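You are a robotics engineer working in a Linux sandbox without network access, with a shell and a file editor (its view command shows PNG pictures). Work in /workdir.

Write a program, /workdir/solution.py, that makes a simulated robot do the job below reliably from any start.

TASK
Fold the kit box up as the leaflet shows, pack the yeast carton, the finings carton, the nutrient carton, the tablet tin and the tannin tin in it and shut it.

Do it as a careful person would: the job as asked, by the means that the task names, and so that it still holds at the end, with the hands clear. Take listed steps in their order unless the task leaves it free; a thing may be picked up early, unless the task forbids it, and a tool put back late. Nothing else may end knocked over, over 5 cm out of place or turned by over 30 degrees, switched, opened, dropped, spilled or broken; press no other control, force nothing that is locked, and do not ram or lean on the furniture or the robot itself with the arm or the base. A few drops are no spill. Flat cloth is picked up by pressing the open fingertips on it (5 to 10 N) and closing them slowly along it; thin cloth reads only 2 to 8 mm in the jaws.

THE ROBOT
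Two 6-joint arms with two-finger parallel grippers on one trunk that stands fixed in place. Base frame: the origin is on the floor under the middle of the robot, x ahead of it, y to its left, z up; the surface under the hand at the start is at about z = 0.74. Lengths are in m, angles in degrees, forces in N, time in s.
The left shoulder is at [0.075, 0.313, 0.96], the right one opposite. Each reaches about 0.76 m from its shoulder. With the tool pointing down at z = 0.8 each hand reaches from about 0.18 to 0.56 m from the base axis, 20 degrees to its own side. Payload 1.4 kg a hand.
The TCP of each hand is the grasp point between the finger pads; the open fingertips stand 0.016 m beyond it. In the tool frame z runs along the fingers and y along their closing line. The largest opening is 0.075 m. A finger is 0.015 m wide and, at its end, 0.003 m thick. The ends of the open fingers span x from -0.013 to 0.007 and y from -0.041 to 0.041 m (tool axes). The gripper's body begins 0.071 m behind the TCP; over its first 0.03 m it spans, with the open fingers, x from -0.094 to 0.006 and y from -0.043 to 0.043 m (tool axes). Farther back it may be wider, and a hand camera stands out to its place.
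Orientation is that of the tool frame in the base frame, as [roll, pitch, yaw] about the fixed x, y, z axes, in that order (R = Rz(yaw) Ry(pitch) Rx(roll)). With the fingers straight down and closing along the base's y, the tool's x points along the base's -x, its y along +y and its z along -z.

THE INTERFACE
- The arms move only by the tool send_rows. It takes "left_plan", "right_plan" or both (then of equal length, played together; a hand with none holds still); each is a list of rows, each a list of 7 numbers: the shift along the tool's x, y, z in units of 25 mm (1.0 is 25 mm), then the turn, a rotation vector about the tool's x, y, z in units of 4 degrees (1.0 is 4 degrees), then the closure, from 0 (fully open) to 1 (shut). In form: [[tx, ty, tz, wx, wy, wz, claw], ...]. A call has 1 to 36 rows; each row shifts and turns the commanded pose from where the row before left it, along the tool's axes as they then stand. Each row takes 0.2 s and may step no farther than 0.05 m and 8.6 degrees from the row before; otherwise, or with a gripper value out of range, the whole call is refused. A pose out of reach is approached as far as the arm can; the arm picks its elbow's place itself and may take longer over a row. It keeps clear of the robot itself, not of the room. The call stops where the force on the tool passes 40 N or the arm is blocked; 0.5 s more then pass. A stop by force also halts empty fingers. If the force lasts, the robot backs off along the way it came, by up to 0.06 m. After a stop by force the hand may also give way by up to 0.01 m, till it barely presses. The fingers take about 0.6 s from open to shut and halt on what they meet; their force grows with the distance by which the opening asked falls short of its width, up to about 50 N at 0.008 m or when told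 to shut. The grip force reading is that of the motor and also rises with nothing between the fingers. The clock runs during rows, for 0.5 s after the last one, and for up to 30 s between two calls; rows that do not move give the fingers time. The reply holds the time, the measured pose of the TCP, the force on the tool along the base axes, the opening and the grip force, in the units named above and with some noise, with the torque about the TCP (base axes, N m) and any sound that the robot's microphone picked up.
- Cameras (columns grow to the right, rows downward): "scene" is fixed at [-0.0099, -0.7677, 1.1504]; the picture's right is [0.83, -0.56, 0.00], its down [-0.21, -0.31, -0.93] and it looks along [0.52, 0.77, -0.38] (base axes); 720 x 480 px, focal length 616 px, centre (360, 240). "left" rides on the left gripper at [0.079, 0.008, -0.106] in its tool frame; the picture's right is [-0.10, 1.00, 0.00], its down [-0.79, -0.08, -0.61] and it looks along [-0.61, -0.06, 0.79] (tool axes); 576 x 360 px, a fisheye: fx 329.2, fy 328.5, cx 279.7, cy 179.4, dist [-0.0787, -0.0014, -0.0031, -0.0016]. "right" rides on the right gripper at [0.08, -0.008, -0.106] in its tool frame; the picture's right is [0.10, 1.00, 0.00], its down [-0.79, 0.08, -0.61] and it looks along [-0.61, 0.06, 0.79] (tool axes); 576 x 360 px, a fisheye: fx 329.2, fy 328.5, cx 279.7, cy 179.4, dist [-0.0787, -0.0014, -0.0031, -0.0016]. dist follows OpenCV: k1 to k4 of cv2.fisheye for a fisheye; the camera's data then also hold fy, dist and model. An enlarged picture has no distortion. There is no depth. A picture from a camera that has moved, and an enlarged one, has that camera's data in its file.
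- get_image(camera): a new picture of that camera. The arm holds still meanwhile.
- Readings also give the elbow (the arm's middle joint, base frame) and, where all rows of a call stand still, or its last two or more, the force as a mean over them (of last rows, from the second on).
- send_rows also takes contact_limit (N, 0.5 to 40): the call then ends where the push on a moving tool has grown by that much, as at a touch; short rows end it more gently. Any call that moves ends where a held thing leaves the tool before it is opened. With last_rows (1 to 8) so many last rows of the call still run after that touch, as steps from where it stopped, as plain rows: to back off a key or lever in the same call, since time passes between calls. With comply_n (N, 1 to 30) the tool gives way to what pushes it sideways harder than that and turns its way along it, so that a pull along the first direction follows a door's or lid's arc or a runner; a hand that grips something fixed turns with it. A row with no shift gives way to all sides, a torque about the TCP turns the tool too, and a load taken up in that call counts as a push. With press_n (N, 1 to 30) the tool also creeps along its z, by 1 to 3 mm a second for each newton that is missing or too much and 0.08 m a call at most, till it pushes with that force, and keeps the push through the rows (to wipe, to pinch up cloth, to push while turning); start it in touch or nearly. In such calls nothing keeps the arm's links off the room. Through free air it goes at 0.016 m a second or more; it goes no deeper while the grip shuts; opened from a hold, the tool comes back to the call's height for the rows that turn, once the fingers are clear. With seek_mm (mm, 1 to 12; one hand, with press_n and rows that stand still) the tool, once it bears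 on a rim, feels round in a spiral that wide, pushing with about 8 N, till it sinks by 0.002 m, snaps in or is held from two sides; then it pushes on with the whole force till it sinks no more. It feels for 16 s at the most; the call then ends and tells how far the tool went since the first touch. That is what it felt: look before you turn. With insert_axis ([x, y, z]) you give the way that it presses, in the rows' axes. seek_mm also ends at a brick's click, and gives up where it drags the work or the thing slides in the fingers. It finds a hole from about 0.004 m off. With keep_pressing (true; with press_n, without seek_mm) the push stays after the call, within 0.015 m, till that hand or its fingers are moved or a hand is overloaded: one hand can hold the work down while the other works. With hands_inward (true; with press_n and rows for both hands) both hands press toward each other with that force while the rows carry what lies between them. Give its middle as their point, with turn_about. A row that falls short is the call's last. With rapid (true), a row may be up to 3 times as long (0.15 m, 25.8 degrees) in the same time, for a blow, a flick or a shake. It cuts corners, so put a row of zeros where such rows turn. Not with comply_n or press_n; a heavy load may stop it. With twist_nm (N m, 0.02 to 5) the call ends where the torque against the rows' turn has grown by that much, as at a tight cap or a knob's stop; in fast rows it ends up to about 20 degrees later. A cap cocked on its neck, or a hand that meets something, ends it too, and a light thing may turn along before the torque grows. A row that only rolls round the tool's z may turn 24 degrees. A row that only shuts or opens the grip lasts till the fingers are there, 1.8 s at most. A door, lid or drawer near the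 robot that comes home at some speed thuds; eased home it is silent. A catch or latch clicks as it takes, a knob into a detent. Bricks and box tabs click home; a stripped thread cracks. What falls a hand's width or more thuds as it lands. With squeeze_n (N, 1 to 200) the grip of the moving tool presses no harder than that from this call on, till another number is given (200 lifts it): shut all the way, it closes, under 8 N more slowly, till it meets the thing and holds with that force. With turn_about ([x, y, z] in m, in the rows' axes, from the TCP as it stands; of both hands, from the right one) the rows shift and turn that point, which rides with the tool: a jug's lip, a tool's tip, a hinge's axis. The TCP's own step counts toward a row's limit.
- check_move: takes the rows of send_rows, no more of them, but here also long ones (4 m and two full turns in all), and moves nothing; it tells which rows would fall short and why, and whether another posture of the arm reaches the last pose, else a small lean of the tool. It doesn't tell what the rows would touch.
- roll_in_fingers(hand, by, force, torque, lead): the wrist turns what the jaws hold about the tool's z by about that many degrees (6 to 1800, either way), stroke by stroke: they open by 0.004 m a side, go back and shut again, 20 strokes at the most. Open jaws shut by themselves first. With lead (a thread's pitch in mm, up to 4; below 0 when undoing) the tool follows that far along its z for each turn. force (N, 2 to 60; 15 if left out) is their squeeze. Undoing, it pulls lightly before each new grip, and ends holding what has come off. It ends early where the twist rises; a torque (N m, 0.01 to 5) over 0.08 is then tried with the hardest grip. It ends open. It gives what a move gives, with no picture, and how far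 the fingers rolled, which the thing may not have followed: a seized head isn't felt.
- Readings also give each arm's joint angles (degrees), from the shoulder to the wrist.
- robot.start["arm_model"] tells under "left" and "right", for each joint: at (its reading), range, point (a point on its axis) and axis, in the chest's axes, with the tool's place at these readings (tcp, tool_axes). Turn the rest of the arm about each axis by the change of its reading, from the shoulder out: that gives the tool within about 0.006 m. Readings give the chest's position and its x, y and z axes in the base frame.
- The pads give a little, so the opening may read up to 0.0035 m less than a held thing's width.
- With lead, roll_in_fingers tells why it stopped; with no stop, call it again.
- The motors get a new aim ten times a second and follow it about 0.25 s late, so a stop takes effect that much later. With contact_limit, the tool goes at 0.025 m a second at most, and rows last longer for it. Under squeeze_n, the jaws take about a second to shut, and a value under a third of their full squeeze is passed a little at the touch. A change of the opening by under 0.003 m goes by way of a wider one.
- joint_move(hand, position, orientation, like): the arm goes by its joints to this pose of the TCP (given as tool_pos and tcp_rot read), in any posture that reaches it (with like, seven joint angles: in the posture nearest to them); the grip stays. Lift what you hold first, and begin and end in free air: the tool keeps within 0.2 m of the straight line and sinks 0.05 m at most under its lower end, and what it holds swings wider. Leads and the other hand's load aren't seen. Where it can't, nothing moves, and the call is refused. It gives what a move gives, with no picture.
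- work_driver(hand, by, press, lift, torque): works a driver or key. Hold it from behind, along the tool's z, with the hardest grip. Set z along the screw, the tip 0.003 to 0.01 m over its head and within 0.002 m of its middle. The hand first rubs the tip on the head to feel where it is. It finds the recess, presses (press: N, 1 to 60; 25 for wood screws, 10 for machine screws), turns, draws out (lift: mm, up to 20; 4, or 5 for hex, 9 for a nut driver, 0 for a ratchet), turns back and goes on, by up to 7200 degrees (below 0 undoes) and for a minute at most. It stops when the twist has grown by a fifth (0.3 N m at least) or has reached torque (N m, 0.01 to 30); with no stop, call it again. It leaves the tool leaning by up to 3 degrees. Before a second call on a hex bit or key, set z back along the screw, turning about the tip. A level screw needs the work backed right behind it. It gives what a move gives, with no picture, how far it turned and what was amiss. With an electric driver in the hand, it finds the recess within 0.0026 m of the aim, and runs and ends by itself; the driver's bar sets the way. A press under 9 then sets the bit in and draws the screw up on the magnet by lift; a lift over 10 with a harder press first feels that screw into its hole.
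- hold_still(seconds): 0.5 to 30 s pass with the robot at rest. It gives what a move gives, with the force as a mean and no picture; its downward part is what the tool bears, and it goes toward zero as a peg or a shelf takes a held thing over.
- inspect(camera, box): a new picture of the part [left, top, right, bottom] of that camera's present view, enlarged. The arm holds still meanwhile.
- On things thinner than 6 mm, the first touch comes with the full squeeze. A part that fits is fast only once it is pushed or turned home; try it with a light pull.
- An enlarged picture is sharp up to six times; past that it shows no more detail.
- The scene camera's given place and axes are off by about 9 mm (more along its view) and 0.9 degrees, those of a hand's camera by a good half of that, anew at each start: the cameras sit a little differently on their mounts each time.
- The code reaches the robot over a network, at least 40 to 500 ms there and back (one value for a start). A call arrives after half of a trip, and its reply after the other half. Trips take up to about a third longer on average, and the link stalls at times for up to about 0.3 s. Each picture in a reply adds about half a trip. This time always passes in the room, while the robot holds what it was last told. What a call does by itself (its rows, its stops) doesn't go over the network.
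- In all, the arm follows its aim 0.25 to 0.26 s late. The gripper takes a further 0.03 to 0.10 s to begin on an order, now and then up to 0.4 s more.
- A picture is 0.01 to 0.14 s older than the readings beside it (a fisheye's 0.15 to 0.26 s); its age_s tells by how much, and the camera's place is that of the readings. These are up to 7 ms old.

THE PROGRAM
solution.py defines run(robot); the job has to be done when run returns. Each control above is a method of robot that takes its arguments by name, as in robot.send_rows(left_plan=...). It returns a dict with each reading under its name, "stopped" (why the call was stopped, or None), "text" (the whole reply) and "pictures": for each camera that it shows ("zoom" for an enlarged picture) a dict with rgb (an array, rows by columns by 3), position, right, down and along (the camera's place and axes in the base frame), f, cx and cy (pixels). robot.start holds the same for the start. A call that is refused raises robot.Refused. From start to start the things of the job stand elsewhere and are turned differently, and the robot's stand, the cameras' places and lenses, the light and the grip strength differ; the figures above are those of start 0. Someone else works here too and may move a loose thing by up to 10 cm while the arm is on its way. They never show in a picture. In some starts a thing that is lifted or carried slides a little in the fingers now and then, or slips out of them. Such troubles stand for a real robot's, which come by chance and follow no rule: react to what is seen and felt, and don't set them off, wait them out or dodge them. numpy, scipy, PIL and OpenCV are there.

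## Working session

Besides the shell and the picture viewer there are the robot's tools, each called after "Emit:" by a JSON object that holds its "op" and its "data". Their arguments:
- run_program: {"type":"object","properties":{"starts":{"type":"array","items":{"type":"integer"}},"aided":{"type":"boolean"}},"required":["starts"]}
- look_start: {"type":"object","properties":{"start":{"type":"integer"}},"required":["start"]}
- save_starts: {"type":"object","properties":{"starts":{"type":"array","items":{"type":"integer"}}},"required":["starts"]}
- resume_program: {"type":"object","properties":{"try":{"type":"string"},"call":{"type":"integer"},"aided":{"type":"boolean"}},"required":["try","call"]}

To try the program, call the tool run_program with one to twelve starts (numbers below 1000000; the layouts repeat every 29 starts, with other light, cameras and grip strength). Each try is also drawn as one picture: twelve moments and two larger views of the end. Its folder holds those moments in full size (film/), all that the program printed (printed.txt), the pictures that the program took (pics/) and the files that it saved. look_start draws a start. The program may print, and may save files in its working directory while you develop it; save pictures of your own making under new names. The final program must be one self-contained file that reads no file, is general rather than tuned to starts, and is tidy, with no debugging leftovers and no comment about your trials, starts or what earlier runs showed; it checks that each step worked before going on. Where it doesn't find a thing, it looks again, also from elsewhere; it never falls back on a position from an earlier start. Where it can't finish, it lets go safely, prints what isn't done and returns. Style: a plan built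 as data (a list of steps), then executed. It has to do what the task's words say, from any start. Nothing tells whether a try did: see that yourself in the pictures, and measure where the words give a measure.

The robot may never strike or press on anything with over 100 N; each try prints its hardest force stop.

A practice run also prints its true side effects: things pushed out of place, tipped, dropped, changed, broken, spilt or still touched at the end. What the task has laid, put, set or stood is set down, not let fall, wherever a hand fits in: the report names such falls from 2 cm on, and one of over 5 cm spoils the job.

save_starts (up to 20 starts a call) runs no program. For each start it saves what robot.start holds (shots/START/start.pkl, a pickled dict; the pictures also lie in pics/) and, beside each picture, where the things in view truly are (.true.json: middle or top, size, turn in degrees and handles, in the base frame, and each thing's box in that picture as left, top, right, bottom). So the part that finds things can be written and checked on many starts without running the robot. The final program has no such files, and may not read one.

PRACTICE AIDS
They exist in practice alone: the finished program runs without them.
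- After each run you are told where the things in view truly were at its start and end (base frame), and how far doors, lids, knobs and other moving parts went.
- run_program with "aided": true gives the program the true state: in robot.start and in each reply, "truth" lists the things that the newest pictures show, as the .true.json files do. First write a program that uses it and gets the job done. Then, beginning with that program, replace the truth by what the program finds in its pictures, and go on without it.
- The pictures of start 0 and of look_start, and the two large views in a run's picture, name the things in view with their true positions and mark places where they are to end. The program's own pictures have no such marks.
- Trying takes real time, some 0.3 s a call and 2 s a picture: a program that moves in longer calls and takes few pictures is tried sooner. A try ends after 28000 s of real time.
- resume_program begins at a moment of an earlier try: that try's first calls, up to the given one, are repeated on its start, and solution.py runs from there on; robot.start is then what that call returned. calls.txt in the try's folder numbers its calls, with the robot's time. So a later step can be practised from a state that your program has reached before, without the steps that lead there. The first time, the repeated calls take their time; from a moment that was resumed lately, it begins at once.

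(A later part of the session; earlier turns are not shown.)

```bash
cd /workdir/dev; sed -n 1,420p steps.py
```

```text
# ---------------------------------------------------------------- ways of the hands at the box
def lifted(way, height):
    return Way(pose(position=height * UP) @ way.tool, way.opening)


class Crease:
    """A crease in cross-section: the inner fingertip pins the parent panel, the outer one works the flap.

    pin is that fingertip's distance from the crease, tilt the hand's lean toward the parent.
    """

    def __init__(self, box, name, along, camera_side):
        self.frame, self.pin, self.level = box.frame(), 0.01, 0.0
        self.out = np.array([*PANELS[name][2], 0.0])
        across = np.abs(self.out[[1, 0, 2]])
        self.point = np.array([*PANELS[name][1], 0.0]) * np.abs(self.out) + along * across
        self.camera_side = camera_side * across

    def way(self, tilt, span, press=0.0, share=1.0, lift=0.0, pull=0.0, ask=None):
        """The hand with its jaws span apart; share of the press lies on the inner fingertip."""
        t = np.radians(tilt)
        closing, pointing = np.cos(t) * self.out + np.sin(t) * UP, np.sin(t) * self.out - np.cos(t) * UP
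        tool = hand(self.point - self.pin * self.out + (CARD + self.level + lift) * UP + (span / 2 + 0.003) * closing,
                    pointing, self.camera_side)
        bearing = -np.sign(tool[:3, 1] @ closing) * (span / 2 + 0.002) * (2 * share - 1)
        return Way(self.frame @ tool, span if ask is None else ask,
                   self.frame[:3, :3] @ (-press * UP - pull * self.out), [0, bearing, TIP])

    def turned(self, angle):
        """The motion (base frame) that folds the flap further by this angle."""
        return self.frame @ about(self.point + CARD / 2 * UP, np.cross(self.out, UP), angle) @ inv(self.frame)

    def sweeping(self, length, fold, lean):
        """Tilt and span at which the outer finger holds a raised flap at this angle."""
        angle = np.radians(fold)
        tilts = np.radians(np.linspace(0, lean, 50))
        t = tilts[(length - 0.012) * np.sin(angle - tilts) >= self.pin * np.sin(tilts)][-1]
        radius = self.pin * np.sin(t) / np.sin(angle - t) if angle - t > np.pi / 2 else length
        return np.degrees(t), self.pin * np.cos(t) + radius * np.cos(angle - t) - 0.0015

    def measure(self, arm):
        """Pin, height and tilt that the hand has now."""
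        tool = inv(self.frame) @ arm.tool()
        closing = tool[:3, 1] * np.sign(tool[:3, 1] @ self.out)
        corner = apply(tool, [0, 0, TIP]) - (arm.opening / 2 + 0.003) * closing
        return (self.point - corner) @ self.out, corner[2] - CARD, np.degrees(np.arcsin(closing[2]))


def hold_ways(box, point, away, lean, camera_side):
    """Shut fingertips on a point of the flat card, the hand leaning the way given (box frame); camera_side 0 is the upper side."""
    pointing, aside = -np.sin(np.radians(lean)) * away - np.cos(np.radians(lean)) * UP, camera_side * np.cross(away, UP)
    way = Way(box.frame() @ hand([*point, CARD + 0.002] + 0.012 * aside, pointing, aside if camera_side else -away), 0.0)
    return [lifted(way, 0.05), way]


def ear_ways(box, name, flat, camera_side, turns, lean, brief=False):
    """An open hand comes down over a standing ear and its outer finger sweeps the ear in; with flat, shut fingers press it on to its wall.

    The hand turns with the ear between the two angles in turns, and leans along the box's y by lean.
    """
    side, opening = PANELS[name][0], 0.0 if flat else 0.034
    outward, onward = np.array([*PANELS[side][2], 0.0]), np.array([*PANELS[name][2], 0.0])
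    wall = about(*crease(side), min(box.angles[side] + 2, 88))
    slant = turn([-1, 0, 0], lean) @ turn(np.cross(UP, outward), 3)

    def way(fold, off=0.0, push=0.0, lift=0.0):
        yaw = slant @ turn(np.cross(outward, onward), np.clip(fold, *turns))
        tool = hand(np.zeros(3), yaw @ -UP, camera_side * yaw @ onward)
        finger = hand_points(tool, opening)
        radius = 0.037 if flat else np.interp(fold, [0, 50, 125], [0.043, 0.038, 0.05])
        height = np.interp(fold, [0, 50, 125], [0.016, 0.021, 0.015])
        finger = finger[(finger @ yaw @ UP < 0.033) & (flat | (finger @ yaw @ outward > 0))]
        frame = wall @ about(*crease(name), fold)
        normal, radial = frame[:3, 2], frame[:3, :3] @ onward
        ahead = finger @ normal
        weight = np.exp((ahead - ahead.max()) / 0.004)
        aim = apply(frame, outward * 0.126 + onward * (EAR_Y + radius))
        tip = np.linalg.solve([normal, radial, UP], [aim @ normal - ahead.max() - off,
                                                     (aim - weight @ finger / weight.sum()) @ radial, height + lift])
        return Way(box.frame() @ pose(position=tip) @ tool, opening, box.frame()[:3, :3] @ normal * push)
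    start, (end, rest) = box.angles[name], (177, 72) if flat else (127, 54)
    if brief:
        return [way(start, 0.015, lift=0.05), way(start, 0.015), way(45 + start / 2), way(90), way(end), way(rest, lift=0.05)]
    return ([way(start, 0.015, lift=0.05), way(start, 0.015), way(start, 0.005)]
            + [way(fold, 0.0, np.interp(fold, [start, start + 50, 130, 170], [0.5, 1.5, 1.5, 6])) for fold in np.linspace(start + 3, end, 16)]
            + [way(end, 0.0, 7 if flat else 1.5)] * 2
            + [way(fold) for fold in np.linspace(end, rest + 4, 5)[1:]] + [way(rest, lift=0.025), way(rest, lift=0.055)])


def wall_grip(box, name, along, camera_side, lean):
    """The way to hold a standing side wall from above."""
    outward = np.array([*PANELS[name][2], 0.0])
    tool = hand(outward * 0.124 + [0, along, CARD / 2], turn(UP, lean) @ -outward, [0, camera_side, 0])
    return Way(box.panel(name) @ tool, 0.03)


def inner_grip(box, along, camera_side, front, opening=0.0, pull=0.0):
    """The way to hold the standing inner wall, and to pull along it, with the front wall at this angle."""
    panel = box.panel('inner', front=front, top=box.angles['top'] - (front - box.angles['front']) / 5)
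    return Way(panel @ hand([along, INNER_END + 0.024, CARD / 2], [0, 1, 0], [camera_side, 0, 0]), opening, -pull * panel[:3, 1])


class Front:
    """The front wall, or its part beyond the top crease, in cross-section: u runs outward from the crease, z up from it.

    The outer fingertip bears on the wall at radius; push is a learnt outward force on top of the expected one.
    """
    LEAN, STEEP, STRADDLE = 45, 58, 0.038

    def __init__(self, box, along, camera_side, hinge=-END_Y):
        self.frame, self.along, self.camera_side, self.hinge = box.frame(), along, camera_side, hinge
        self.radius, self.push, self.opening = 0.037, 0.0, 0.066 if hinge == -END_Y else 0.03

    def way(self, tip, lean, opening, force=(0, 0), ask=None):
        """The hand, leaning outward, with the end of its outer finger's pad at tip (u, z)."""
        t = np.radians(lean)
        u, z = np.array(tip) - opening / 2 * np.array([np.cos(t), -np.sin(t)])
        tool = hand([self.along, self.hinge - u, z + CARD / 2], [0, np.sin(t), -np.cos(t)], [self.camera_side, 0, 0])
        return Way(self.frame @ tool, opening if ask is None else ask, self.frame[:3, :3] @ [0, -force[0], force[1]])

    def pad(self, arm):
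        """Points (u, z) along the outer finger's pad, from its end."""
        tool = inv(self.frame) @ arm.tool()
        pad = apply(tool, [[0, -np.sign(tool[1, 1]) * arm.opening / 2, TIP - s] for s in np.arange(0, 0.04, 0.001)])
        return self.hinge - pad[:, 1], pad[:, 2] - CARD / 2

    def height(self, arm):
        return self.pad(arm)[1][0]

    def measure(self, arm):
        """The angle at which the outer finger holds the wall, and its tip's radius."""
        u, z = self.pad(arm)
        radius = np.hypot(u, z)
        return np.degrees(np.arctan2(z, u) + CARD / 2 / radius)[radius < max(0.056, radius[0] + 1e-6)].max(), radius[0]

    def raising(self, angle, rest):
        """The outer finger, under the wall's far edge, holds it at this angle."""
        lean = np.interp(angle, [50, 80], [self.LEAN, self.STEEP])
        tip = self.radius * heading(angle) if angle + lean > 90 else 0.056 * heading(angle) - (0.056 - self.radius) * heading(90 - lean)
        tip -= CARD / 2 * heading(angle + 90)
        force = 0.19 * np.clip((angle - rest) / 30, 0, 1) / np.interp(angle, [42, 50], [0.056, self.radius])
        force = (force - self.push) * heading(angle + 90)
        return self.way((tip.real, max(tip.imag, 0.0065)), lean, self.opening, (force.real, force.imag))

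    def nearing(self, rest):
        way = self.raising(rest, rest)
        return [Way(pose(position=self.frame[:3, :3] @ [0, -back, rise]) @ way.tool, way.opening)
                for back, rise in ((0.04, 0.075), (0.028, 0.02), (0.014, 0.0))]

    def astride(self, span, ask, height, press=0.0, lean=0.0):
        return self.way((span / 2 - 0.003, height), lean, span, (0, -press), ask=ask)

    @staticmethod
    def upright(lean):
        """The wall is kept short of upright, or the ears' corners would prop the inner wall."""
        return np.interp(lean, [6, 48], [76, 82])

    def rolling(self, lean, depth=0.0, press=0.0):
        """The hand straightens about its outer fingertip, so that the inner one rolls the inner wall in."""
        height = self.radius - depth
        force = np.interp(lean, [6, 20, 45], [0, -1, -4]) + self.push, np.interp(lean, [6, 20, 50], [-10, -7, 0]) - press
        return self.way((CARD / 2 + height * np.cos(np.radians(self.upright(lean))), height), lean,
                        np.interp(lean, [12, 30, self.STEEP], [self.STRADDLE, 0.037, 0.043]), force)


class Lid:
    """The lid, pushed from behind by the shut fingers.

    camera is the hand's turn about its fingers, swing its turn about the vertical.
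    """
    FOOT, FAR, NEAR, TOP = 0.166, 0.125, 0.05, 0.095      # where the fingertips bear, along the card from the lid's crease

    def __init__(self, box, camera, swing):
        self.box, self.camera, self.swing = box, camera, swing

    def way(self, back, lid, radius, push=0.0, against=0.0, off=0.0):
        """against is the other hand's push on the flap, which this one takes up."""
        name, end = ('flap', FLAP_END) if LID_Y + radius > FLAP_Y else ('lid', FLAP_Y)
        panel = panel_frames({**self.box.angles, 'back': back, 'lid': lid})[name]
        slant = turn(UP, self.swing) @ turn([-1, 0, 0], np.interp(back + lid, [60, 150], [55, 35]))
        tool = hand(np.zeros(3), slant @ -UP, slant @ turn(UP, self.camera) @ [0, -1, 0])
        edges = np.vstack([finger_edges(tool, 0.0), hand_points(tool, 0.0)]) @ panel[:3, :3]
        facing = (edges[:, 1] < end - LID_Y - radius) & (np.abs(edges[:, 0]) < WING_X)
        tip = apply(panel, [0, LID_Y + radius, -edges[facing, 2].max() - off])
        force = panel[:3, :3] @ [0, -0.18 * push * (name == 'lid'), push] - against * np.array([0, 0.8, np.interp(lid, [60, 80], [0.4, 0.75])])
        return Way(self.box.frame() @ pose(position=tip) @ tool, 0.0, self.box.frame()[:3, :3] @ force)

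    def path(self, *marks):
        """Ways through marks (back, lid, radius, push), the first left out."""
        ways = []
        for a, b in zip(np.array(marks), np.array(marks[1:])):
            count = int(max(abs(b[:2].sum() - a[:2].sum()) / 3, abs(b[2] - a[2]) / 0.012)) + 2
            ways += [self.way(*mark) for mark in np.linspace(a, b, count + 1)[1:]]
        return ways

    def nearing(self, back, lid, radius):
        way = self.way(back, lid, radius, off=0.008)
        behind = Way(pose(position=self.box.frame()[:3, 1] * 0.045 + 0.005 * UP) @ way.tool, way.opening)
        return [lifted(behind, 0.05), behind, way]

    def prising(self):
        """The flat lid is lifted by a push at its flap's foot, far enough to leave a gap under it."""
        back, lid = self.box.angles['back'], self.box.angles['lid']
        return [(back, lid, self.FOOT, 0), (back, lid, self.FOOT, 3.5), (17, 13, self.FOOT, 3.5), (40, 16, self.FOOT, 2.5)]

    def raising(self):
        back, lid = self.box.angles['back'], self.box.angles['lid']
        first = (back, lid, np.interp(back + lid, [8, 25], [0.139, self.FAR]), 0)
        return [first, (max(back + 8, 58), max(lid, 10), self.FAR, 1.5), (92, max(lid + 5, 16), self.NEAR, 4)]

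    def shutting(self):
        return self.raising() + [(92, 38, self.NEAR, 6.5), (92, 58, self.NEAR, 6.5)]

    def pressing(self):
        return [(90, 75, self.TOP, 0), (90, 90, self.TOP, 0)]

    def measure(self, arm):
        """The angle at which the fingertips hold the lid on the upright back wall."""
        _, y, z = apply(inv(self.box.frame()) @ arm.tool(), [0, 0, TIP]) - [0, END_Y, WALL + CARD / 2]
        return np.degrees(np.arctan2(-y, z) + 0.0045 / np.hypot(y, z))


class Tuck:
    """The back of one finger catches the flap's edge and carries it down behind the front wall, like a shoehorn.

    Places in the cross-section are complex numbers, y + iz.
    """
    OPEN, CATCH, RADIUS, LOWEST = 0.04, 0.012, 0.144, -5
    HINGE = 0.083 + 0.0503j

    def __init__(self, box, along, camera_side):
        self.box, self.along, self.camera_side = box, along, camera_side
        self.more = 0.0      # learnt push, on top of the expected one
        self.take(back=90, lid=60)

    def take(self, **angles):
        self.frame = self.box.frame()
        self.first = self.polar(complex(*apply(panel_frames({**self.box.angles, **angles})['flap'], [0, FLAP_END, 0.001])[1:]))

    def polar(self, point):
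        return abs(point - self.HINGE), np.degrees(np.angle(-np.conj(point - self.HINGE)))

    def finger(self, point, lean, opening, depth, force):
        """The finger on the side that the hand points to, with its back on this point, depth short of its end."""
        down, across = heading(lean - 90), heading(lean)
        tip = point + depth * down - (opening / 2 + np.interp(depth, TIP - FINGER[:, 0], FINGER[:, 2])) * across
        tool = hand([self.along, tip.real, tip.imag], [0, down.real, down.imag], [self.camera_side, 0, 0])
        return Way(self.frame @ tool, opening, self.frame[:3, :3] @ [0, force.real, force.imag],
                   [0, np.sign(tool[1, 1]) * opening / 2, TIP - depth])

    def stage(self, share):
        """The flap edge's radius and elevation about the lid's crease at this share of the way, and the force on it."""
        radius, elevation = self.first
        bent = 1 - (1 - share) ** 2.5
        elevation += (self.LOWEST - elevation) * share
        force = (5.5 + self.more) * bent * heading(-elevation)
        return radius + (self.RADIUS - radius) * bent, elevation, force

    def way(self, share, off=0.0):
        radius, elevation, force = self.stage(share)
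        return self.finger(self.HINGE - (radius + off) * heading(-elevation), np.clip(29 - elevation, 0, 30), self.OPEN, self.CATCH, force)

    def seated(self, depth, pull=0.0):
        """The finger lies on the front wall's inner edge, between it and the flap, and reaches this far past that edge."""
        point = -0.0725 + 0.052j + 0.003 * heading(28) + depth * heading(-62)
        return self.finger(point, 28, self.OPEN, 0.0, pull * heading(118))

    def lid(self, share):
        """The lid's angle at this share of the way."""
        radius, elevation, _ = self.stage(share)
        length, flap = FLAP_Y - LID_Y, FLAP_END - FLAP_Y
        return 90 - elevation - np.degrees(np.arccos(min(1, (length ** 2 + radius ** 2 - flap ** 2) / (2 * length * radius))))

    def measure(self, arm):
        """The radius and elevation that the finger's catching point has."""
        tool = inv(self.frame) @ arm.tool()
        return self.polar(complex(*apply(tool, [0, np.sign(tool[1, 1]) * (arm.opening / 2 + 0.0064), TIP - self.CATCH])[1:]))


def heading(degrees):
    return np.exp(1j * np.radians(degrees))


ROLLED = {'front': 90, 'top': 88, 'inner': 92, 'front ear+': 90, 'front ear-': 90, 'side+': 89, 'side-': 89}
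SHUT = {'back': 88, 'lid': 92}
# name: its width, the places along its crease to work at, the farthest that it is bent
FLAPS = {'side+': (0.0485, (0.0, -0.025, 0.025), 140), 'side-': (0.0485, (0.0, -0.025, 0.025), 140),
         'wing+': (0.04, (0.222, 0.205), 140), 'wing-': (0.04, (0.222, 0.205), 140),
         'flap': (0.04, (0.0, -0.03, 0.03), 108), 'top': (0.0543, (0.018, -0.018, 0.036, -0.036), 140), 'front': (0.0525, (0.018, -0.018), 60)}


# ---------------------------------------------------------------- the work
# how a hand may hold the card down: lean, swing, camera side
HOLDS = [(lean, swing, side) for lean, swings, sides in ((20, (0, 30, -20), (1, -1, 0)), (26, (0, 15, -15), (0,)), (32, (0, 30, -20), (1, -1)), (45, (0,), (1, -1)))
         for swing in swings for side in sides]
GOOD = 0.15      # ease beyond this is of no use
SLANTS = np.array([hand(np.zeros(3), [a, b, -1], turn(UP, yaw) @ [1, 0, 0])
                   for a, b, yaw in itertools.product(*[np.linspace(-0.8, 0.8, 5)] * 2, range(0, 360, 30))])


class Option:
    """One way for an arm to do a piece of work, as a few of its poses."""

    def __init__(self, arm, ways, box, touch=(), cost=0.0, margin=0.0, **how):
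        self.arm, self.ways, self.cost, self.how = arm, ways, cost, how
        self.cap = GOOD
        self.keep_off(panel_slabs(box, touch), margin)

    def keep_off(self, slabs, margin=0.0):
        skin, links = skin_points(self.ways), Room.postures(self.arm, self.ways)[1][:, GIRTH > 0]
        self.cap = min([self.cap] + [10 * min(slab.distance(skin).min(), slab.distance(links).min() - GIRTH.max()) - 10 * margin + 0.02
                                     for slab in slabs])

    def rate(self, room, motions=np.eye(4)[None]):
        return np.minimum(room.ease(self.arm, self.ways, motions), self.cap) - self.cost


class Job:
    def __init__(self, robot, mover, box):
        self.robot, self.mover, self.box, self.room = robot, mover, box, Room()
        self.left, self.right = mover.arms['left'], mover.arms['right']
        self.arms, self.tried = (self.right, self.left), Counter()

    # ---- getting about
    def other(self, arm):
        return self.right if arm is self.left else self.left

    def cloud(self, arm):
        return self.room.postures(arm, [Way(arm.tool(), arm.opening)])[1]

    def travel(self, arm, way, margin=0.008):
        """Up, over and down to a way in free air, by the lowest route that is clear of the box by this margin."""
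        mover, here, other = self.mover, self.mover.here(arm), self.cloud(self.other(arm))
        slabs, routes = panel_slabs(self.box), []
        for clear in (0.05, 0.085, 0.12, 0.16, 0.2, 0.24):
            ends = [lifted(w, max(0.0, self.box.table + clear - hand_points(w.tool, w.opening)[:, 2].min())) for w in (here, way)]
            first, last = (arm.solve(w.tool, seed_for(arm, w.tool))[0] for w in ends)
            route = [Way(arm.chain.forward(first + (last - first) * s), way.opening) for s in np.linspace(0.04, 0.96, 16)]
            points = self.room.postures(arm, route)[1]
            ease = min([0.1, self.room.ease(arm, route)[0] + 0.03, self.room.apart(points, other),
                        10 * (points[..., 2].min() - self.box.table - 0.02)]
                       + [10 * ((slab.distance(points) - GIRTH).min() - margin) for slab in slabs])
            routes.append((ease - 0.3 * clear, first, last))
            if ease > 0.06:
                break
        _, first, last = max(routes, key=lambda route: route[0])
        if gap(here.tool, arm.chain.forward(first))[0] > 0.003:
            mover.line(arm, Way(arm.chain.forward(first), here.opening), free=True)
        mover.swing(arm, last, way.opening)
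        if gap(way.tool, arm.chain.forward(last))[0] > 0.002:
            mover.line(arm, way, 0.012, free=True)

    def park(self, arm):
        """Draw the arm up and aside."""
        way = Way(hand([0.29, 0.5 if arm is self.left else -0.52, self.box.table + 0.18], -UP, [-1, 0, 0]), arm.asked)
        if gap(way.tool, arm.tool())[0] > 0.03:
            self.travel(arm, way)

    def make_way(self, option):
        """Park the other arm if it is in this option's way."""
        other = self.other(option.arm)
        if self.room.apart(self.room.postures(option.arm, option.ways)[1], self.cloud(other)) < 0.7:
            self.park(other)

    def best(self, options):
        return max(options, key=lambda option: option.rate(self.room)[0])

    def best_pair(self, holds, works):
        """The hold and the work, for one arm each, that go best together."""
        rates = {option: option.rate(self.room)[0] for option in holds + works}
        clouds = {option: self.room.postures(option.arm, [option.ways[-1], lifted(option.ways[-1], -0.07)] if option in holds else option.ways)[1]
                  for option in rates}
        best = (-np.inf, None, None)
        for hold, work in sorted(((h, w) for h in holds for w in works if h.arm is not w.arm), key=lambda p: -min(rates[p[0]], rates[p[1]])):
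            least, both = min(rates[hold], rates[work]), 0.05 * (rates[hold] + rates[work])
            if least + both > best[0]:
                score = min(least, self.room.apart(clouds[hold], clouds[work]) - hold.cost - work.cost) + both
                best = max(best, (score, hold, work), key=lambda pair: pair[0])
        self.robot.say('pair', best[0], rates[best[1]], rates[best[2]])
        return best[1:]

    # ---- looking
    def view(self, arm, target, distances, worth):
        """Take the hand's camera to the free place round the target that is worth the most; returns its picture and pose."""
        slants = SLANTS[SLANTS[:, 2, :3] @ SIGHT < -0.62]
        tools, eye = np.concatenate([slants] * len(distances)), [Way(np.eye(4), FULL_OPENING)]
        tools[:, :3, 3] = target - np.concatenate([slants[:, :3, :3] @ (distance * SIGHT + arm.seat[:3, 3]) for distance in distances])
        points, other = self.room.postures(arm, eye, tools)[1], self.cloud(self.other(arm))[0]
        gaps = [slab.distance(points) - GIRTH - 0.03 for slab in panel_slabs(self.box)] + [points[..., 2] - self.box.table - 0.07]
        gaps += [cKDTree(other[part]).query(points)[0] - GIRTH - GIRTH[part].max() - 0.05 for part in (GIRTH == 0, GIRTH > 0)]
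        ease = np.minimum(self.room.ease(arm, eye, tools) - 0.08, 10 * np.hstack(gaps).min(1))
        score = 20 * np.minimum(ease, 0) - 0.35 * np.abs(arm.chain.inverse(tools)[0] - arm.joints()).max(1)
        near = np.argsort(-score)[:max(10, min(150, (ease > -0.03).sum()))]
        best = near[np.argmax(score[near] + worth(tools[near] @ arm.mount()))]
        self.travel(arm, Way(tools[best], FULL_OPENING))
        return self.robot.get_image(camera=arm.side)['pictures'][arm.side], arm.camera()

    def sight(self, arm, hinges, earlier):
        """A sighting of the box that shows these hinges well, from another side than the earlier ones."""
        box, blockers = self.box, self.cloud(self.other(arm))[0]
        middles = [apply(box.panel(name), [*np.mean(PANELS[name][3], 0), 0]) for name in hinges or ['floor']]
        target = 0.6 * np.mean(middles, 0) + 0.4 * apply(box.frame(), [0, 0, 0.02])

        def worth(cameras):
            apart = [np.linalg.norm(cameras[:, :3, 3] - sighting.camera[:3, 3], axis=1) for sighting in earlier]
            return view_worth(box, hinges, arm.lens, cameras, blockers) + 7 * np.min(apart + [np.full(len(cameras), 0.22)], 0)
        return Sighting(*self.view(arm, target, (0.27, 0.33), worth), self.cloud(arm)[0], blockers)

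    def locate(self, arm, expected=()):
        """Look at the box from two or more places, till its place and its angles are sure; expected holds those just worked on."""
        box, sightings = self.box, []
        box.angles.update(expected)
        before, hinges = copy.deepcopy(box), [name for name in expected if name not in box.fixed]
        for count in range(1, 6):
            sightings.append(self.sight(arm, hinges, sightings))
            if count > 1:
                fit, sure = fit_box(before, sightings, expected)
                box.place = fit.place
```

```bash
cd /workdir/dev; sed -n 420,800p steps.py
```

```text
                box.place = fit.place
                box.angles.update(zip(HINGES, fit.angles))
                self.robot.say('fit', fit.agreement, sure, fit.doubtful())
                hinges = fit.doubtful() or hinges
                if sure and not fit.doubtful() or count > 3 and fit.agreement > 0.33:
                    break

    # ---- moving the box to where the arms work well
    def motions(self):
        """Shifts and turns of the box that keep it on the free table, and what each costs."""
        centre, points = self.box.frame()[:3, 3], footprint(self.box)
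        steps = np.array(list(itertools.product(np.arange(-0.14, 0.15, 0.02), np.arange(-0.12, 0.25, 0.03), range(-40, 41, 10))))
        turns = Rotation.from_euler('z', steps[:, 2:], degrees=True).as_matrix()
        motions = np.tile(np.eye(4), (len(steps), 1, 1))
        motions[:, :3, :3], motions[:, :3, 3] = turns, centre + steps * [1, 1, 0] - turns @ centre
        moved = points @ turns.transpose(0, 2, 1) + motions[:, None, :3, 3]
        now, end = self.room.margin(points).min(), self.room.margin(moved).min(1)
        fits = (end >= min(now, 0.01)) & (self.room.margin((moved + points) / 2).min(1) >= min(now, 0.01) - 0.005)
        length = np.linalg.norm(steps * [1, 1, 0.002], axis=1)
        cost = np.where(length > 1e-6, 0.03 + 0.2 * length, 0.0) + 2 * np.maximum(0, 0.03 - end)
        return motions[fits], cost[fits]

    def arrange(self, *choices):
        """Slide the box to where one of the choices goes best; each is a list of needs, each need a list of options."""
        def rate(motions):
            return np.max([np.min([np.max([option.rate(self.room, motions) for option in need], 0) for need in needs], 0)
                           for needs in choices], 0)
        grips = [Option(arm, [lifted(way, 0.04), way], self.box, (name,), abs(lean) / 1000, move=self.slide)
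                 for name in ('side+', 'side-') if self.box.angles[name] > 50 and self.lid_angle() < 80
                 for arm in self.arms
                 for way, lean in [(wall_grip(self.box, name, 0.0, side, lean), lean) for side in (1, -1) for lean in (0, -30, 30)]]
        if rate(np.eye(4)[None])[0] > 0.07 and self.room.margin(footprint(self.box)).min() > 0.008:
            return False
        grips = [grip for grip in grips + self.drag_options() if grip.rate(self.room)[0] > -0.05]
        if not grips:
            return False
        motions, cost = self.motions()
        if grips[0].how['move'] == self.drag:
            motions, cost = (part[motions[:, 0, 0] > 0.999] for part in (motions, cost))
        holds = np.array([np.minimum(grip.rate(self.room, motions), grip.rate(self.room)) for grip in grips])
        chosen = np.argmax(np.minimum(rate(motions), holds.max(0) + 0.12) - cost)
        self.robot.say('arrange', rate(np.eye(4)[None]), rate(motions[[chosen]]), (apply(motions[chosen], self.box.frame()[:3, 3]) - self.box.frame()[:3, 3]) * 1000, np.degrees(rotvec(motions[chosen][:3, :3])[2]))
        if np.allclose(motions[chosen], np.eye(4)):
            return False
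        grip, motion = grips[np.argmax(holds[:, chosen])], motions[chosen]
        self.park(self.other(grip.arm))
        grip.how['move'](grip, motion)
        self.box.set_frame(motion @ self.box.frame())
        self.locate(grip.arm)
        return True

    def drag_options(self):
        """While no wall stands, the open fingertips press on the floor to move the blank."""
        if max(self.box.angles['side+'], self.box.angles['side-']) > 50:
            return []
        ways = [Way(self.box.frame() @ hand([x, y, CARD], -UP, turn(UP, yaw) @ [1, 0, 0]), 0.07)
                for x, y, yaw in itertools.product((0.0, -0.04, 0.04), (0.055,), range(0, 360, 90))]
        return [Option(arm, [lifted(way, 0.04), way], self.box, move=self.drag) for arm in self.arms for way in ways]

    def drag(self, grip, motion):
        arm, mover, (above, way) = grip.arm, self.mover, grip.ways
        self.travel(arm, above)
        mover.line(arm, lifted(way, 0.006), 0.012, free=True)
        start, end = Way(way.tool, way.opening, -6 * UP), Way(motion @ way.tool, way.opening, -6 * UP)
        mover.follow(arm, [lifted(way, 0.002), Way(way.tool, way.opening, -3 * UP), start])
        shift = (end.tool - start.tool)[:3, 3]
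        start.force = end.force = start.force + 2 * shift / (np.linalg.norm(shift) + 0.005)
        mover.follow(arm, between(start, end, 0.008, 2.5), rest=3)
        self.let_up(arm)

    def take_wall(self, grip):
        arm, (above, way) = grip.arm, grip.ways[:2]
        self.travel(arm, above)
        self.mover.line(arm, way, 0.012, free=True)
        self.mover.trim(arm, 0.002)
        self.squeeze(arm, Way(way.tool, 0.0), 20)

    def leave_wall(self, arm, way):
        self.mover.follow(arm, [way], rest=4)
        self.mover.line(arm, Way(way.tool @ pose(position=(0, 0, -0.05)), way.opening), free=True)

    def slide(self, grip, motion):
        arm, mover, way = grip.arm, self.mover, grip.ways[1]
        self.take_wall(grip)
        start, end = Way(lifted(way, 0.003).tool, 0.0), Way(motion @ lifted(way, 0.003).tool, 0.0)
        mover.follow(arm, [start] + between(start, end, 0.01, 3), rest=2)
        mover.trim(arm, 0.003, 1)
        self.leave_wall(arm, Way(motion @ way.tool, 0.03))

    # ---- folding a flap with one hand
    def flap_options(self, name):
        options = []
        for arm, along, side, lean in itertools.product(self.arms, FLAPS[name][1], (1, -1), (42, 36, 30) if name == 'top' else (49, 42, 35)):
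            if name in ('top', 'front') and along * side < 0:
                continue
            c = Crease(self.box, name, along, side)
            ways = [c.way(0, 0.06, lift=0.045), c.way(-6, 0.06), c.way(lean + 2, 0.045), c.way(lean, 0.003)]
            if name == 'front':
                c.pin = -0.014
                ways = [c.way(0, FULL_OPENING, lift=0.06), c.way(-6, 0.06), c.way(lean + 2, 0.053)]
            elif self.folded(name) > 66:
                c.pin, lean = FLAPS[name][0] + 0.006, min(lean, 42)
                ways[2:] = [c.way(lean - 4, 0.05), c.way(lean - 4, 0.02)]
            touch = {'top': ('top', 'inner'), 'front': ('front', 'top', 'inner', 'front ear+', 'front ear-')}.get(name, (name,))
            kind = (name, arm.side, along, side)
            cost = (42 - lean) / 300 if name == 'top' else (49 - lean) / 140 + abs(along - np.mean(FLAPS[name][1])) / 3
            options.append(Option(arm, ways, self.box, touch, cost + 0.012 * self.tried[kind], crease=c, lean=lean, kind=kind))
        return options

    def squeeze(self, arm, way, force):
        self.mover.follow(arm, [way], rest=6, squeeze_n=force)

    def stroke(self, arm, name, crease, lean):
        """Grip a flap between its edge and its crease, and lean the hand toward the parent panel."""
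        mover, length, rest = self.mover, FLAPS[name][0], self.folded(name)
        flat, reach = rest < 20, length * np.cos(np.radians(rest))
        crease.frame, crease.level, crease.pin = self.box.frame(), 0.0, 0.009
        wide = reach + crease.pin + 0.008 + min(rest, 30) / 10000
        if name == 'front':
            crease.pin, wide = -0.014, FULL_OPENING
            mover.line(arm, crease.way(-2.8, wide, lift=0.014), free=True)
            crease.pin = 0.011
        mover.line(arm, crease.way(-2.8, wide, lift=0.007), 0.006, free=True)
        mover.trim(arm)
        mover.follow(arm, [crease.way(-2.8, wide, lift=0.003), crease.way(-2.8, wide, lift=0.001)]
                     + [crease.way(-2.8, wide, force, 0.4) for force in (3, 3, 6, 12)])
        press, share = (21, 0.8 if name == 'front' else 0.45) if flat else (14, 0.7)
        crease.pin, crease.level, tilt = crease.measure(arm)
        arm.rebase(crease.way(tilt, wide))
        mover.follow(arm, [crease.way(tilt, wide, press, share)])
        press -= np.clip(arm.force[2] - press - 1, 0, 6)
        crease.pin, ask = 0.003, reach - (0.005 if name == 'top' and flat else 0.007 if rest < 25 else 0.01)
        self.squeeze(arm, crease.way(tilt, reach - 0.002, press, share, pull=2 * flat, ask=ask), 20)
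        while flat and arm.opening > reach + 0.001 and share > 0.2:
            share -= 0.16
            mover.follow(arm, [crease.way(tilt, reach - 0.002, press, share, ask=ask)], rest=3)
        leaned = 0
        crease.pin, span = crease.measure(arm)[0], arm.opening
        if not flat or span > reach - 0.0055:
            leaned = min(lean, FLAPS[name][2] - np.degrees(np.arccos(min(1, span / length))))
            mover.follow(arm, [crease.way(tilt, span, press, 0.8, pull=2 * flat, ask=ask)]
                         + [crease.way(tilt + t, span, press - t * (press - 10) / 50, 1, pull=2 * flat, ask=ask)
                            for t in np.linspace(2, leaned + 3, 10)])
        if name not in ('top', 'front') and rest > 16:
            leaned, ask = self.close_on(arm, name, crease, leaned, lean, ask)
        (crease.pin, height, tilt), span = crease.measure(arm), arm.opening
        if span < 0.006:
            back, held = -6, arm.tool()
            mover.follow(arm, [Way(crease.turned(t - tilt) @ held, 0.0, -3 * UP) for t in np.linspace(tilt, back, 8)])
        else:
            back = max(0.0, leaned - 22 - rest / 3)
            mover.follow(arm, [crease.way(t, span, 6, ask=ask) for t in np.linspace(leaned, back, 7)])
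        crease.level = max(crease.level, min(crease.measure(arm)[1], 0.02))
        crease.pin, wide = crease.measure(arm)[0], span + 0.024
        crease.pin += 0.008
        mover.follow(arm, [crease.way(back, span + (wide - span) * s, lift=lift, ask=min(wide, FULL_OPENING))
                           for s, lift in ((0.4, 0.002), (1, 0.006), (1, 0.012))]
                     + [crease.way(back * (1 - s), wide, lift=0.012 + 0.036 * s, ask=min(wide, FULL_OPENING)) for s in (0.25, 0.5, 0.75, 1)])

    def close_on(self, arm, name, crease, leaned, lean, ask):
        """Close the jaws step by step, so that the outer one sweeps the flap up; returns the hand's lean and the opening asked."""
        length, _, farthest = FLAPS[name]
        crease.pin = crease.measure(arm)[0]
        while arm.opening > 0.005:
            span, held, ask = arm.opening, ask, max(0.0, min(ask - 0.004, arm.opening - 0.012))
            crease.pin += 0.001
            tilts = np.linspace(leaned, min(lean, farthest - np.degrees(np.arccos(ask / length))), 4)[1:]
            if tilts[-1] < leaned:
                self.mover.follow(arm, [crease.way(t, span, 9, ask=held) for t in tilts])
            leaned = tilts[-1]
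            self.squeeze(arm, crease.way(leaned + 1, max(0.003, ask + 0.003), 9, ask=ask), 30)
            if arm.opening > span - 0.004:
                break
        return leaned, ask

    def overfold(self, arm, name, crease, lean):
        """Pin the parent panel well inside the crease and close the jaws, so that the flap goes far past upright."""
        mover, length, rest = self.mover, FLAPS[name][0], self.folded(name)
        crease.frame, crease.level, crease.pin = self.box.frame(), 0.0, length + 0.007
        tilts = np.linspace(14, max(14, crease.sweeping(length, rest, lean)[0] - 6), 20)
        pins = (0.072 - length * np.cos(np.radians(rest - tilts))) / np.cos(np.radians(tilts))
        tilt = tilts[(pins >= crease.pin) | (tilts == tilts[0])][-1]
        crease.pin = min(crease.pin, pins[tilts == tilt][0])
        mover.line(arm, crease.way(0, FULL_OPENING, lift=0.06), free=True)
        mover.follow(arm, [crease.way(tilt * s, FULL_OPENING, lift=0.006 + 0.054 * (1 - s)) for s in np.linspace(0.15, 1, 7)], free=True)
        mover.follow(arm, [crease.way(tilt, FULL_OPENING, lift=0.002)] + [crease.way(tilt, FULL_OPENING, force) for force in (3, 8, 14)])
        crease.pin = crease.measure(arm)[0]

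        def holding(fold):
            return crease.way(*crease.sweeping(length, fold, lean), np.interp(fold, [110, 150], [14, 22]), np.interp(fold, [120, 165], [1, 0.4]))
        first = next(fold for fold in np.arange(rest + 5, 122, 3) if fold > 112 or crease.sweeping(length, fold, lean)[1] < FULL_OPENING)
        if mover.follow(arm, between(mover.here(arm), holding(first)) + [holding(fold) for fold in np.linspace(first, 122, 4)[1:]], squeeze_n=25):
            mover.follow(arm, [holding(122)] * 2)
        crease.pin = crease.measure(arm)[0]
        for fold in (145, 160, 170):
            self.squeeze(arm, holding(fold), 25)
        crease.pin = crease.measure(arm)[0]
        mover.follow(arm, [crease.way(t, min(span, FULL_OPENING), 5) for t, span in
                           [crease.sweeping(length, fold, lean) for fold in (135, 115, 95)] + [(22, FULL_OPENING), (15, FULL_OPENING)]]
                     + [crease.way(15 * (1 - s), FULL_OPENING, lift=0.06 * s) for s in (0.1, 0.25, 0.5, 0.75, 1)])

    def folded(self, name):
        return self.box.angles[name] + (self.box.angles['inner'] if name == 'top' else 0)

    def fold_flap(self, name, least):
        """Crease a flap, stroke by stroke, till it rests at this angle or more."""
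        for _ in range(16):
            rest = self.folded(name)
            if rest > least:
                return True
            self.arrange([self.flap_options(name)])
            option = self.best(self.flap_options(name))
            arm, crease, lean = option.arm, option.how['crease'], option.how['lean']
            self.robot.say(name, option.how['kind'], lean, option.rate(self.room))
            self.make_way(option)
            self.travel(arm, option.ways[0])
            if rest > 66:
                self.overfold(arm, name, crease, lean)
                least, expected = least - 1, max(rest, 88)
            else:
                self.stroke(arm, name, crease, lean)
                expected = max(rest, min(rest + 15 if rest < 16 else 75, 0.55 * FLAPS[name][2]))
            self.locate(arm, {'top': expected - self.box.angles['inner'], 'inner': self.box.angles['inner']} if name == 'top' else {name: expected})
            if self.folded(name) < rest + 3:
                self.tried[option.how['kind']] += 1
                least -= rest > least - 6
        return False

    def fold_sides(self, least):
        """The side wall that is the easier to get at comes first; the box can then be moved by it."""
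        names = sorted(('side+', 'side-'), key=lambda name: -self.best(self.flap_options(name)).rate(self.room)[0])
        return all(self.fold_flap(name, least) for name in names)

    # ---- work for two hands
    def own_side(self, arm):
        """The way along the box's y toward this arm's side."""
        return (1 if arm is self.left else -1) * np.sign(np.cos(self.box.place[2]))

    def hold_options(self, points, cost=0.0, holds=HOLDS):
        options = []
        for arm, point, (lean, swing, side) in itertools.product(self.arms, points, holds):
            away, kind = turn(UP, swing if arm is self.left else -swing) @ [0, self.own_side(arm), 0], (arm.side, lean, swing, side)
            options.append(Option(arm, hold_ways(self.box, point, away, lean, side), self.box, (), lean / 5000 + cost + 0.04 * self.tried[kind],
                                  0.007, kind=kind))
        best = {arm: max(option.cap - option.cost for option in options if option.arm is arm) for arm in self.arms}
        return [option for option in options if option.cap - option.cost > best[option.arm] - 0.1]

    def hold_down(self, hold, force, above=0.012):
        """Press the shut fingertips on the flat card; tells whether they got there."""
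        def at(lift, press=0.0):
            return Way(lifted(hold.ways[-1], lift).tool, 0.0, [0, 0, -press])
        arm = hold.arm
        self.robot.say('hold', hold.how, hold.cap, apply(inv(self.box.frame()) @ hold.ways[-1].tool, [0, 0, TIP]) * 1000)
        self.make_way(hold)
        self.travel(arm, at(above))
        stopped = self.mover.follow(arm, [at(lift) for lift in np.arange(above - 0.006, 0.004, -0.006)]
                                    + [at(0.002), at(0, 3), at(0, 3), at(0, force / 2), at(0, force)], rest=2)
        if not stopped and abs(arm.force[2] - force) > 3:
            self.mover.follow(arm, [at(0, 2 * force - arm.force[2])], rest=2)
        miss = apply(arm.tool(), [0, 0, TIP]) - apply(hold.ways[-1].tool, [0, 0, TIP])
        if stopped or miss[2] > 0.009 or np.linalg.norm(miss) > 0.022:
            self.robot.say('hold failed', miss * 1000)
            self.tried[hold.how.get('kind')] += 1
            self.let_up(arm)
            self.locate(arm)
            return False
        return True

    def let_up(self, arm):
        here = arm.tool()
        away = unit(UP - here[:3, 2])
        self.mover.follow(arm, [Way(pose(position=away * lift) @ here, arm.asked) for lift in (0.004, 0.012, 0.03, 0.05, 0.07)])

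    def ear_options(self, name, flat):
        options = []
        spans = ((90, 150), (90, 90), (150, 150), (45, 45)) if flat else ((0, 90), (25, 90), (0, 55), (25, 55))
        for arm, side, (rank, turns), lean in itertools.product(self.arms, (1, -1), enumerate(spans), (0, 20)):
            how = (flat, side, turns, lean * self.own_side(arm))
            options.append(Option(arm, ear_ways(self.box, name, *how, True), self.box, (name, PANELS[name][0])[:1 + flat],
                                  rank / 80 + lean / 700 + 0.03 * self.tried[name, arm.side, how], how=how))
        return options

    def turn_ear(self, name, least=62):
        """One hand holds the floor down, the other sweeps the ear in."""
        flat = least > 70

        def holds():
            return self.hold_options([(0, y) for y in (-0.055, -0.025, 0.0, 0.025, 0.055)])
        for attempt in range(5):
            if self.box.angles[name] > least - 2 * attempt:
                return True
            inner, works = holds(), self.ear_options(name, flat)
            self.arrange(*[[[hold for hold in inner if hold.arm is not arm], [work for work in works if work.arm is arm]] for arm in self.arms])
            outer = [] if flat else self.hold_options([(0, y) for y in (-0.165, -0.11, 0.11, 0.17)], 0.15)
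            hold, work = self.best_pair(holds() + outer, self.ear_options(name, flat))
            arm = work.arm
            self.robot.say(name, arm.side, work.how['how'], work.cap)
            if not self.hold_down(hold, 18):
                continue
            self.tried[name, arm.side, work.how['how']] += 1
            self.travel(arm, work.ways[0])
            ways = ear_ways(self.box, name, *work.how['how'])
            self.mover.line(arm, ways[1], 0.012, free=True)
            self.mover.follow(arm, ways[2:8])
            self.mover.follow(arm, ways[8:-6])
            self.mover.follow(arm, ways[-6:])
            self.let_up(hold.arm)
            self.park(hold.arm)
            self.locate(arm, {name: 93 if flat else 68})
        return self.box.angles[name] > least - 10

    def front_options(self, hinge, rest, ends):
        """Ways for the arm before the box to get a finger under a wall; ends gives the poses that follow."""
        options = []
        for arm, side, along in itertools.product(self.arms, (1, -1), (0.0, -0.025, 0.025) if hinge == -END_Y else (-0.045, -0.03, 0.03, 0.045)):
            if self.own_side(arm) < 0:
                front = Front(self.box, along, side, hinge)
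                options.append(Option(arm, front.nearing(rest)[::2] + ends(front), self.box,
                                      ('inner', 'top', 'front', 'front ear+', 'front ear-'), abs(along) * (hinge == -END_Y), front=front))
        return options

    def pulling_options(self):
        return [Option(arm, [inner_grip(self.box, along, side, front, 0.03) for front in (0, 52)], self.box, ('inner', 'top', 'front'),
                       abs(along), how=(along, side))
                for arm, side, along in itertools.product(self.arms, (1, -1), (0.0, -0.025, 0.025)) if self.own_side(arm) < 0]

    def pull_front(self):
        """Lift the front wall off the table by the inner wall that stands on it."""
        mover, work, rest = self.mover, self.best(self.pulling_options()), self.box.angles['front']
        arm, backed = work.arm, pose(position=(0, 0, -0.04))
        self.robot.say('pull', work.how, work.rate(self.room))

        def grip(*how):
            return inner_grip(self.box, *work.how['how'], *how)
        self.travel(arm, Way(grip(rest).tool @ backed, 0.036))
        mover.line(arm, grip(rest, 0.036), 0.01, free=True)
        self.squeeze(arm, grip(rest), 45)
        mover.follow(arm, [grip(front, 0.0, np.interp(front, [rest, 20], [2, 5.5])) for front in np.linspace(rest + 3, 54, 13)], rest=2)
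        mover.follow(arm, [grip(front, 0.0, (front - 30) / 6) for front in np.linspace(50, 30, 6)] + [grip(30, 0.036)], rest=4)
        mover.line(arm, Way(grip(30).tool @ backed, 0.036), free=True)
        self.locate(arm, {'front': 28, 'top': self.box.angles['top'], 'inner': self.box.angles['inner']})

    def steer(self, arm, front, goal):
        """Correct the push by how far the wall is off its goal; returns the wall's angle."""
        angle, radius = front.measure(arm)
        front.push = np.clip(front.push + (angle - goal) * 0.1, -5, 5)
        self.robot.say('   goal', goal, 'est', angle, 'r', radius * 1000, 'push', front.push)
        return angle

    def hold_for(self, places, holds, works, *needs):
        """The arm behind the box holds the card down at one of the places, for one of the works; returns that work, or None."""
        def options():
            return [hold for hold in self.hold_options(places, holds=holds) if self.own_side(hold.arm) > 0]
        self.arrange([options(), works(), *needs])
        hold, work = self.best_pair(options(), works())
        return work if self.hold_down(hold, 20) else None

    def push_up(self, work, rest, goal):
        """Get a finger under the wall and push it up to the goal."""
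        arm, front, angle = work.arm, work.how['front'], rest
        front.frame = self.box.frame()
        self.robot.say('push up', front.along, front.camera_side)
        self.travel(arm, front.nearing(rest)[0])
        for way in front.nearing(rest)[1:]:
            self.mover.line(arm, way, 0.01, free=True)
        for mark in np.arange(goal, rest + 12, -13)[::-1]:
            self.mover.follow(arm, [front.raising(a, rest) for a in np.linspace(angle, mark, int((mark - angle) / 4) + 2)[1:]])
            angle = mark
            self.steer(arm, front, mark)
        return arm, front

    def crease_top(self, least):
        """Bend the crease at the front wall's top; a push square to the inner wall leaves that wall's own crease as it is."""
        for attempt in range(4):
            if self.folded('top') > least - 2 * attempt or not self.fold_flap('top', 13):
                break
            rest, goal = self.folded('top'), 118 + 3 * attempt
            work = self.hold_for([(x, -0.106) for x in (0.0, 0.01, -0.01)], [hold for hold in HOLDS if not hold[2]],
                                 lambda: self.front_options(TOP_Y, rest, lambda front: [front.raising(80, rest), front.raising(goal, rest)]))
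            if not work:
                continue
```

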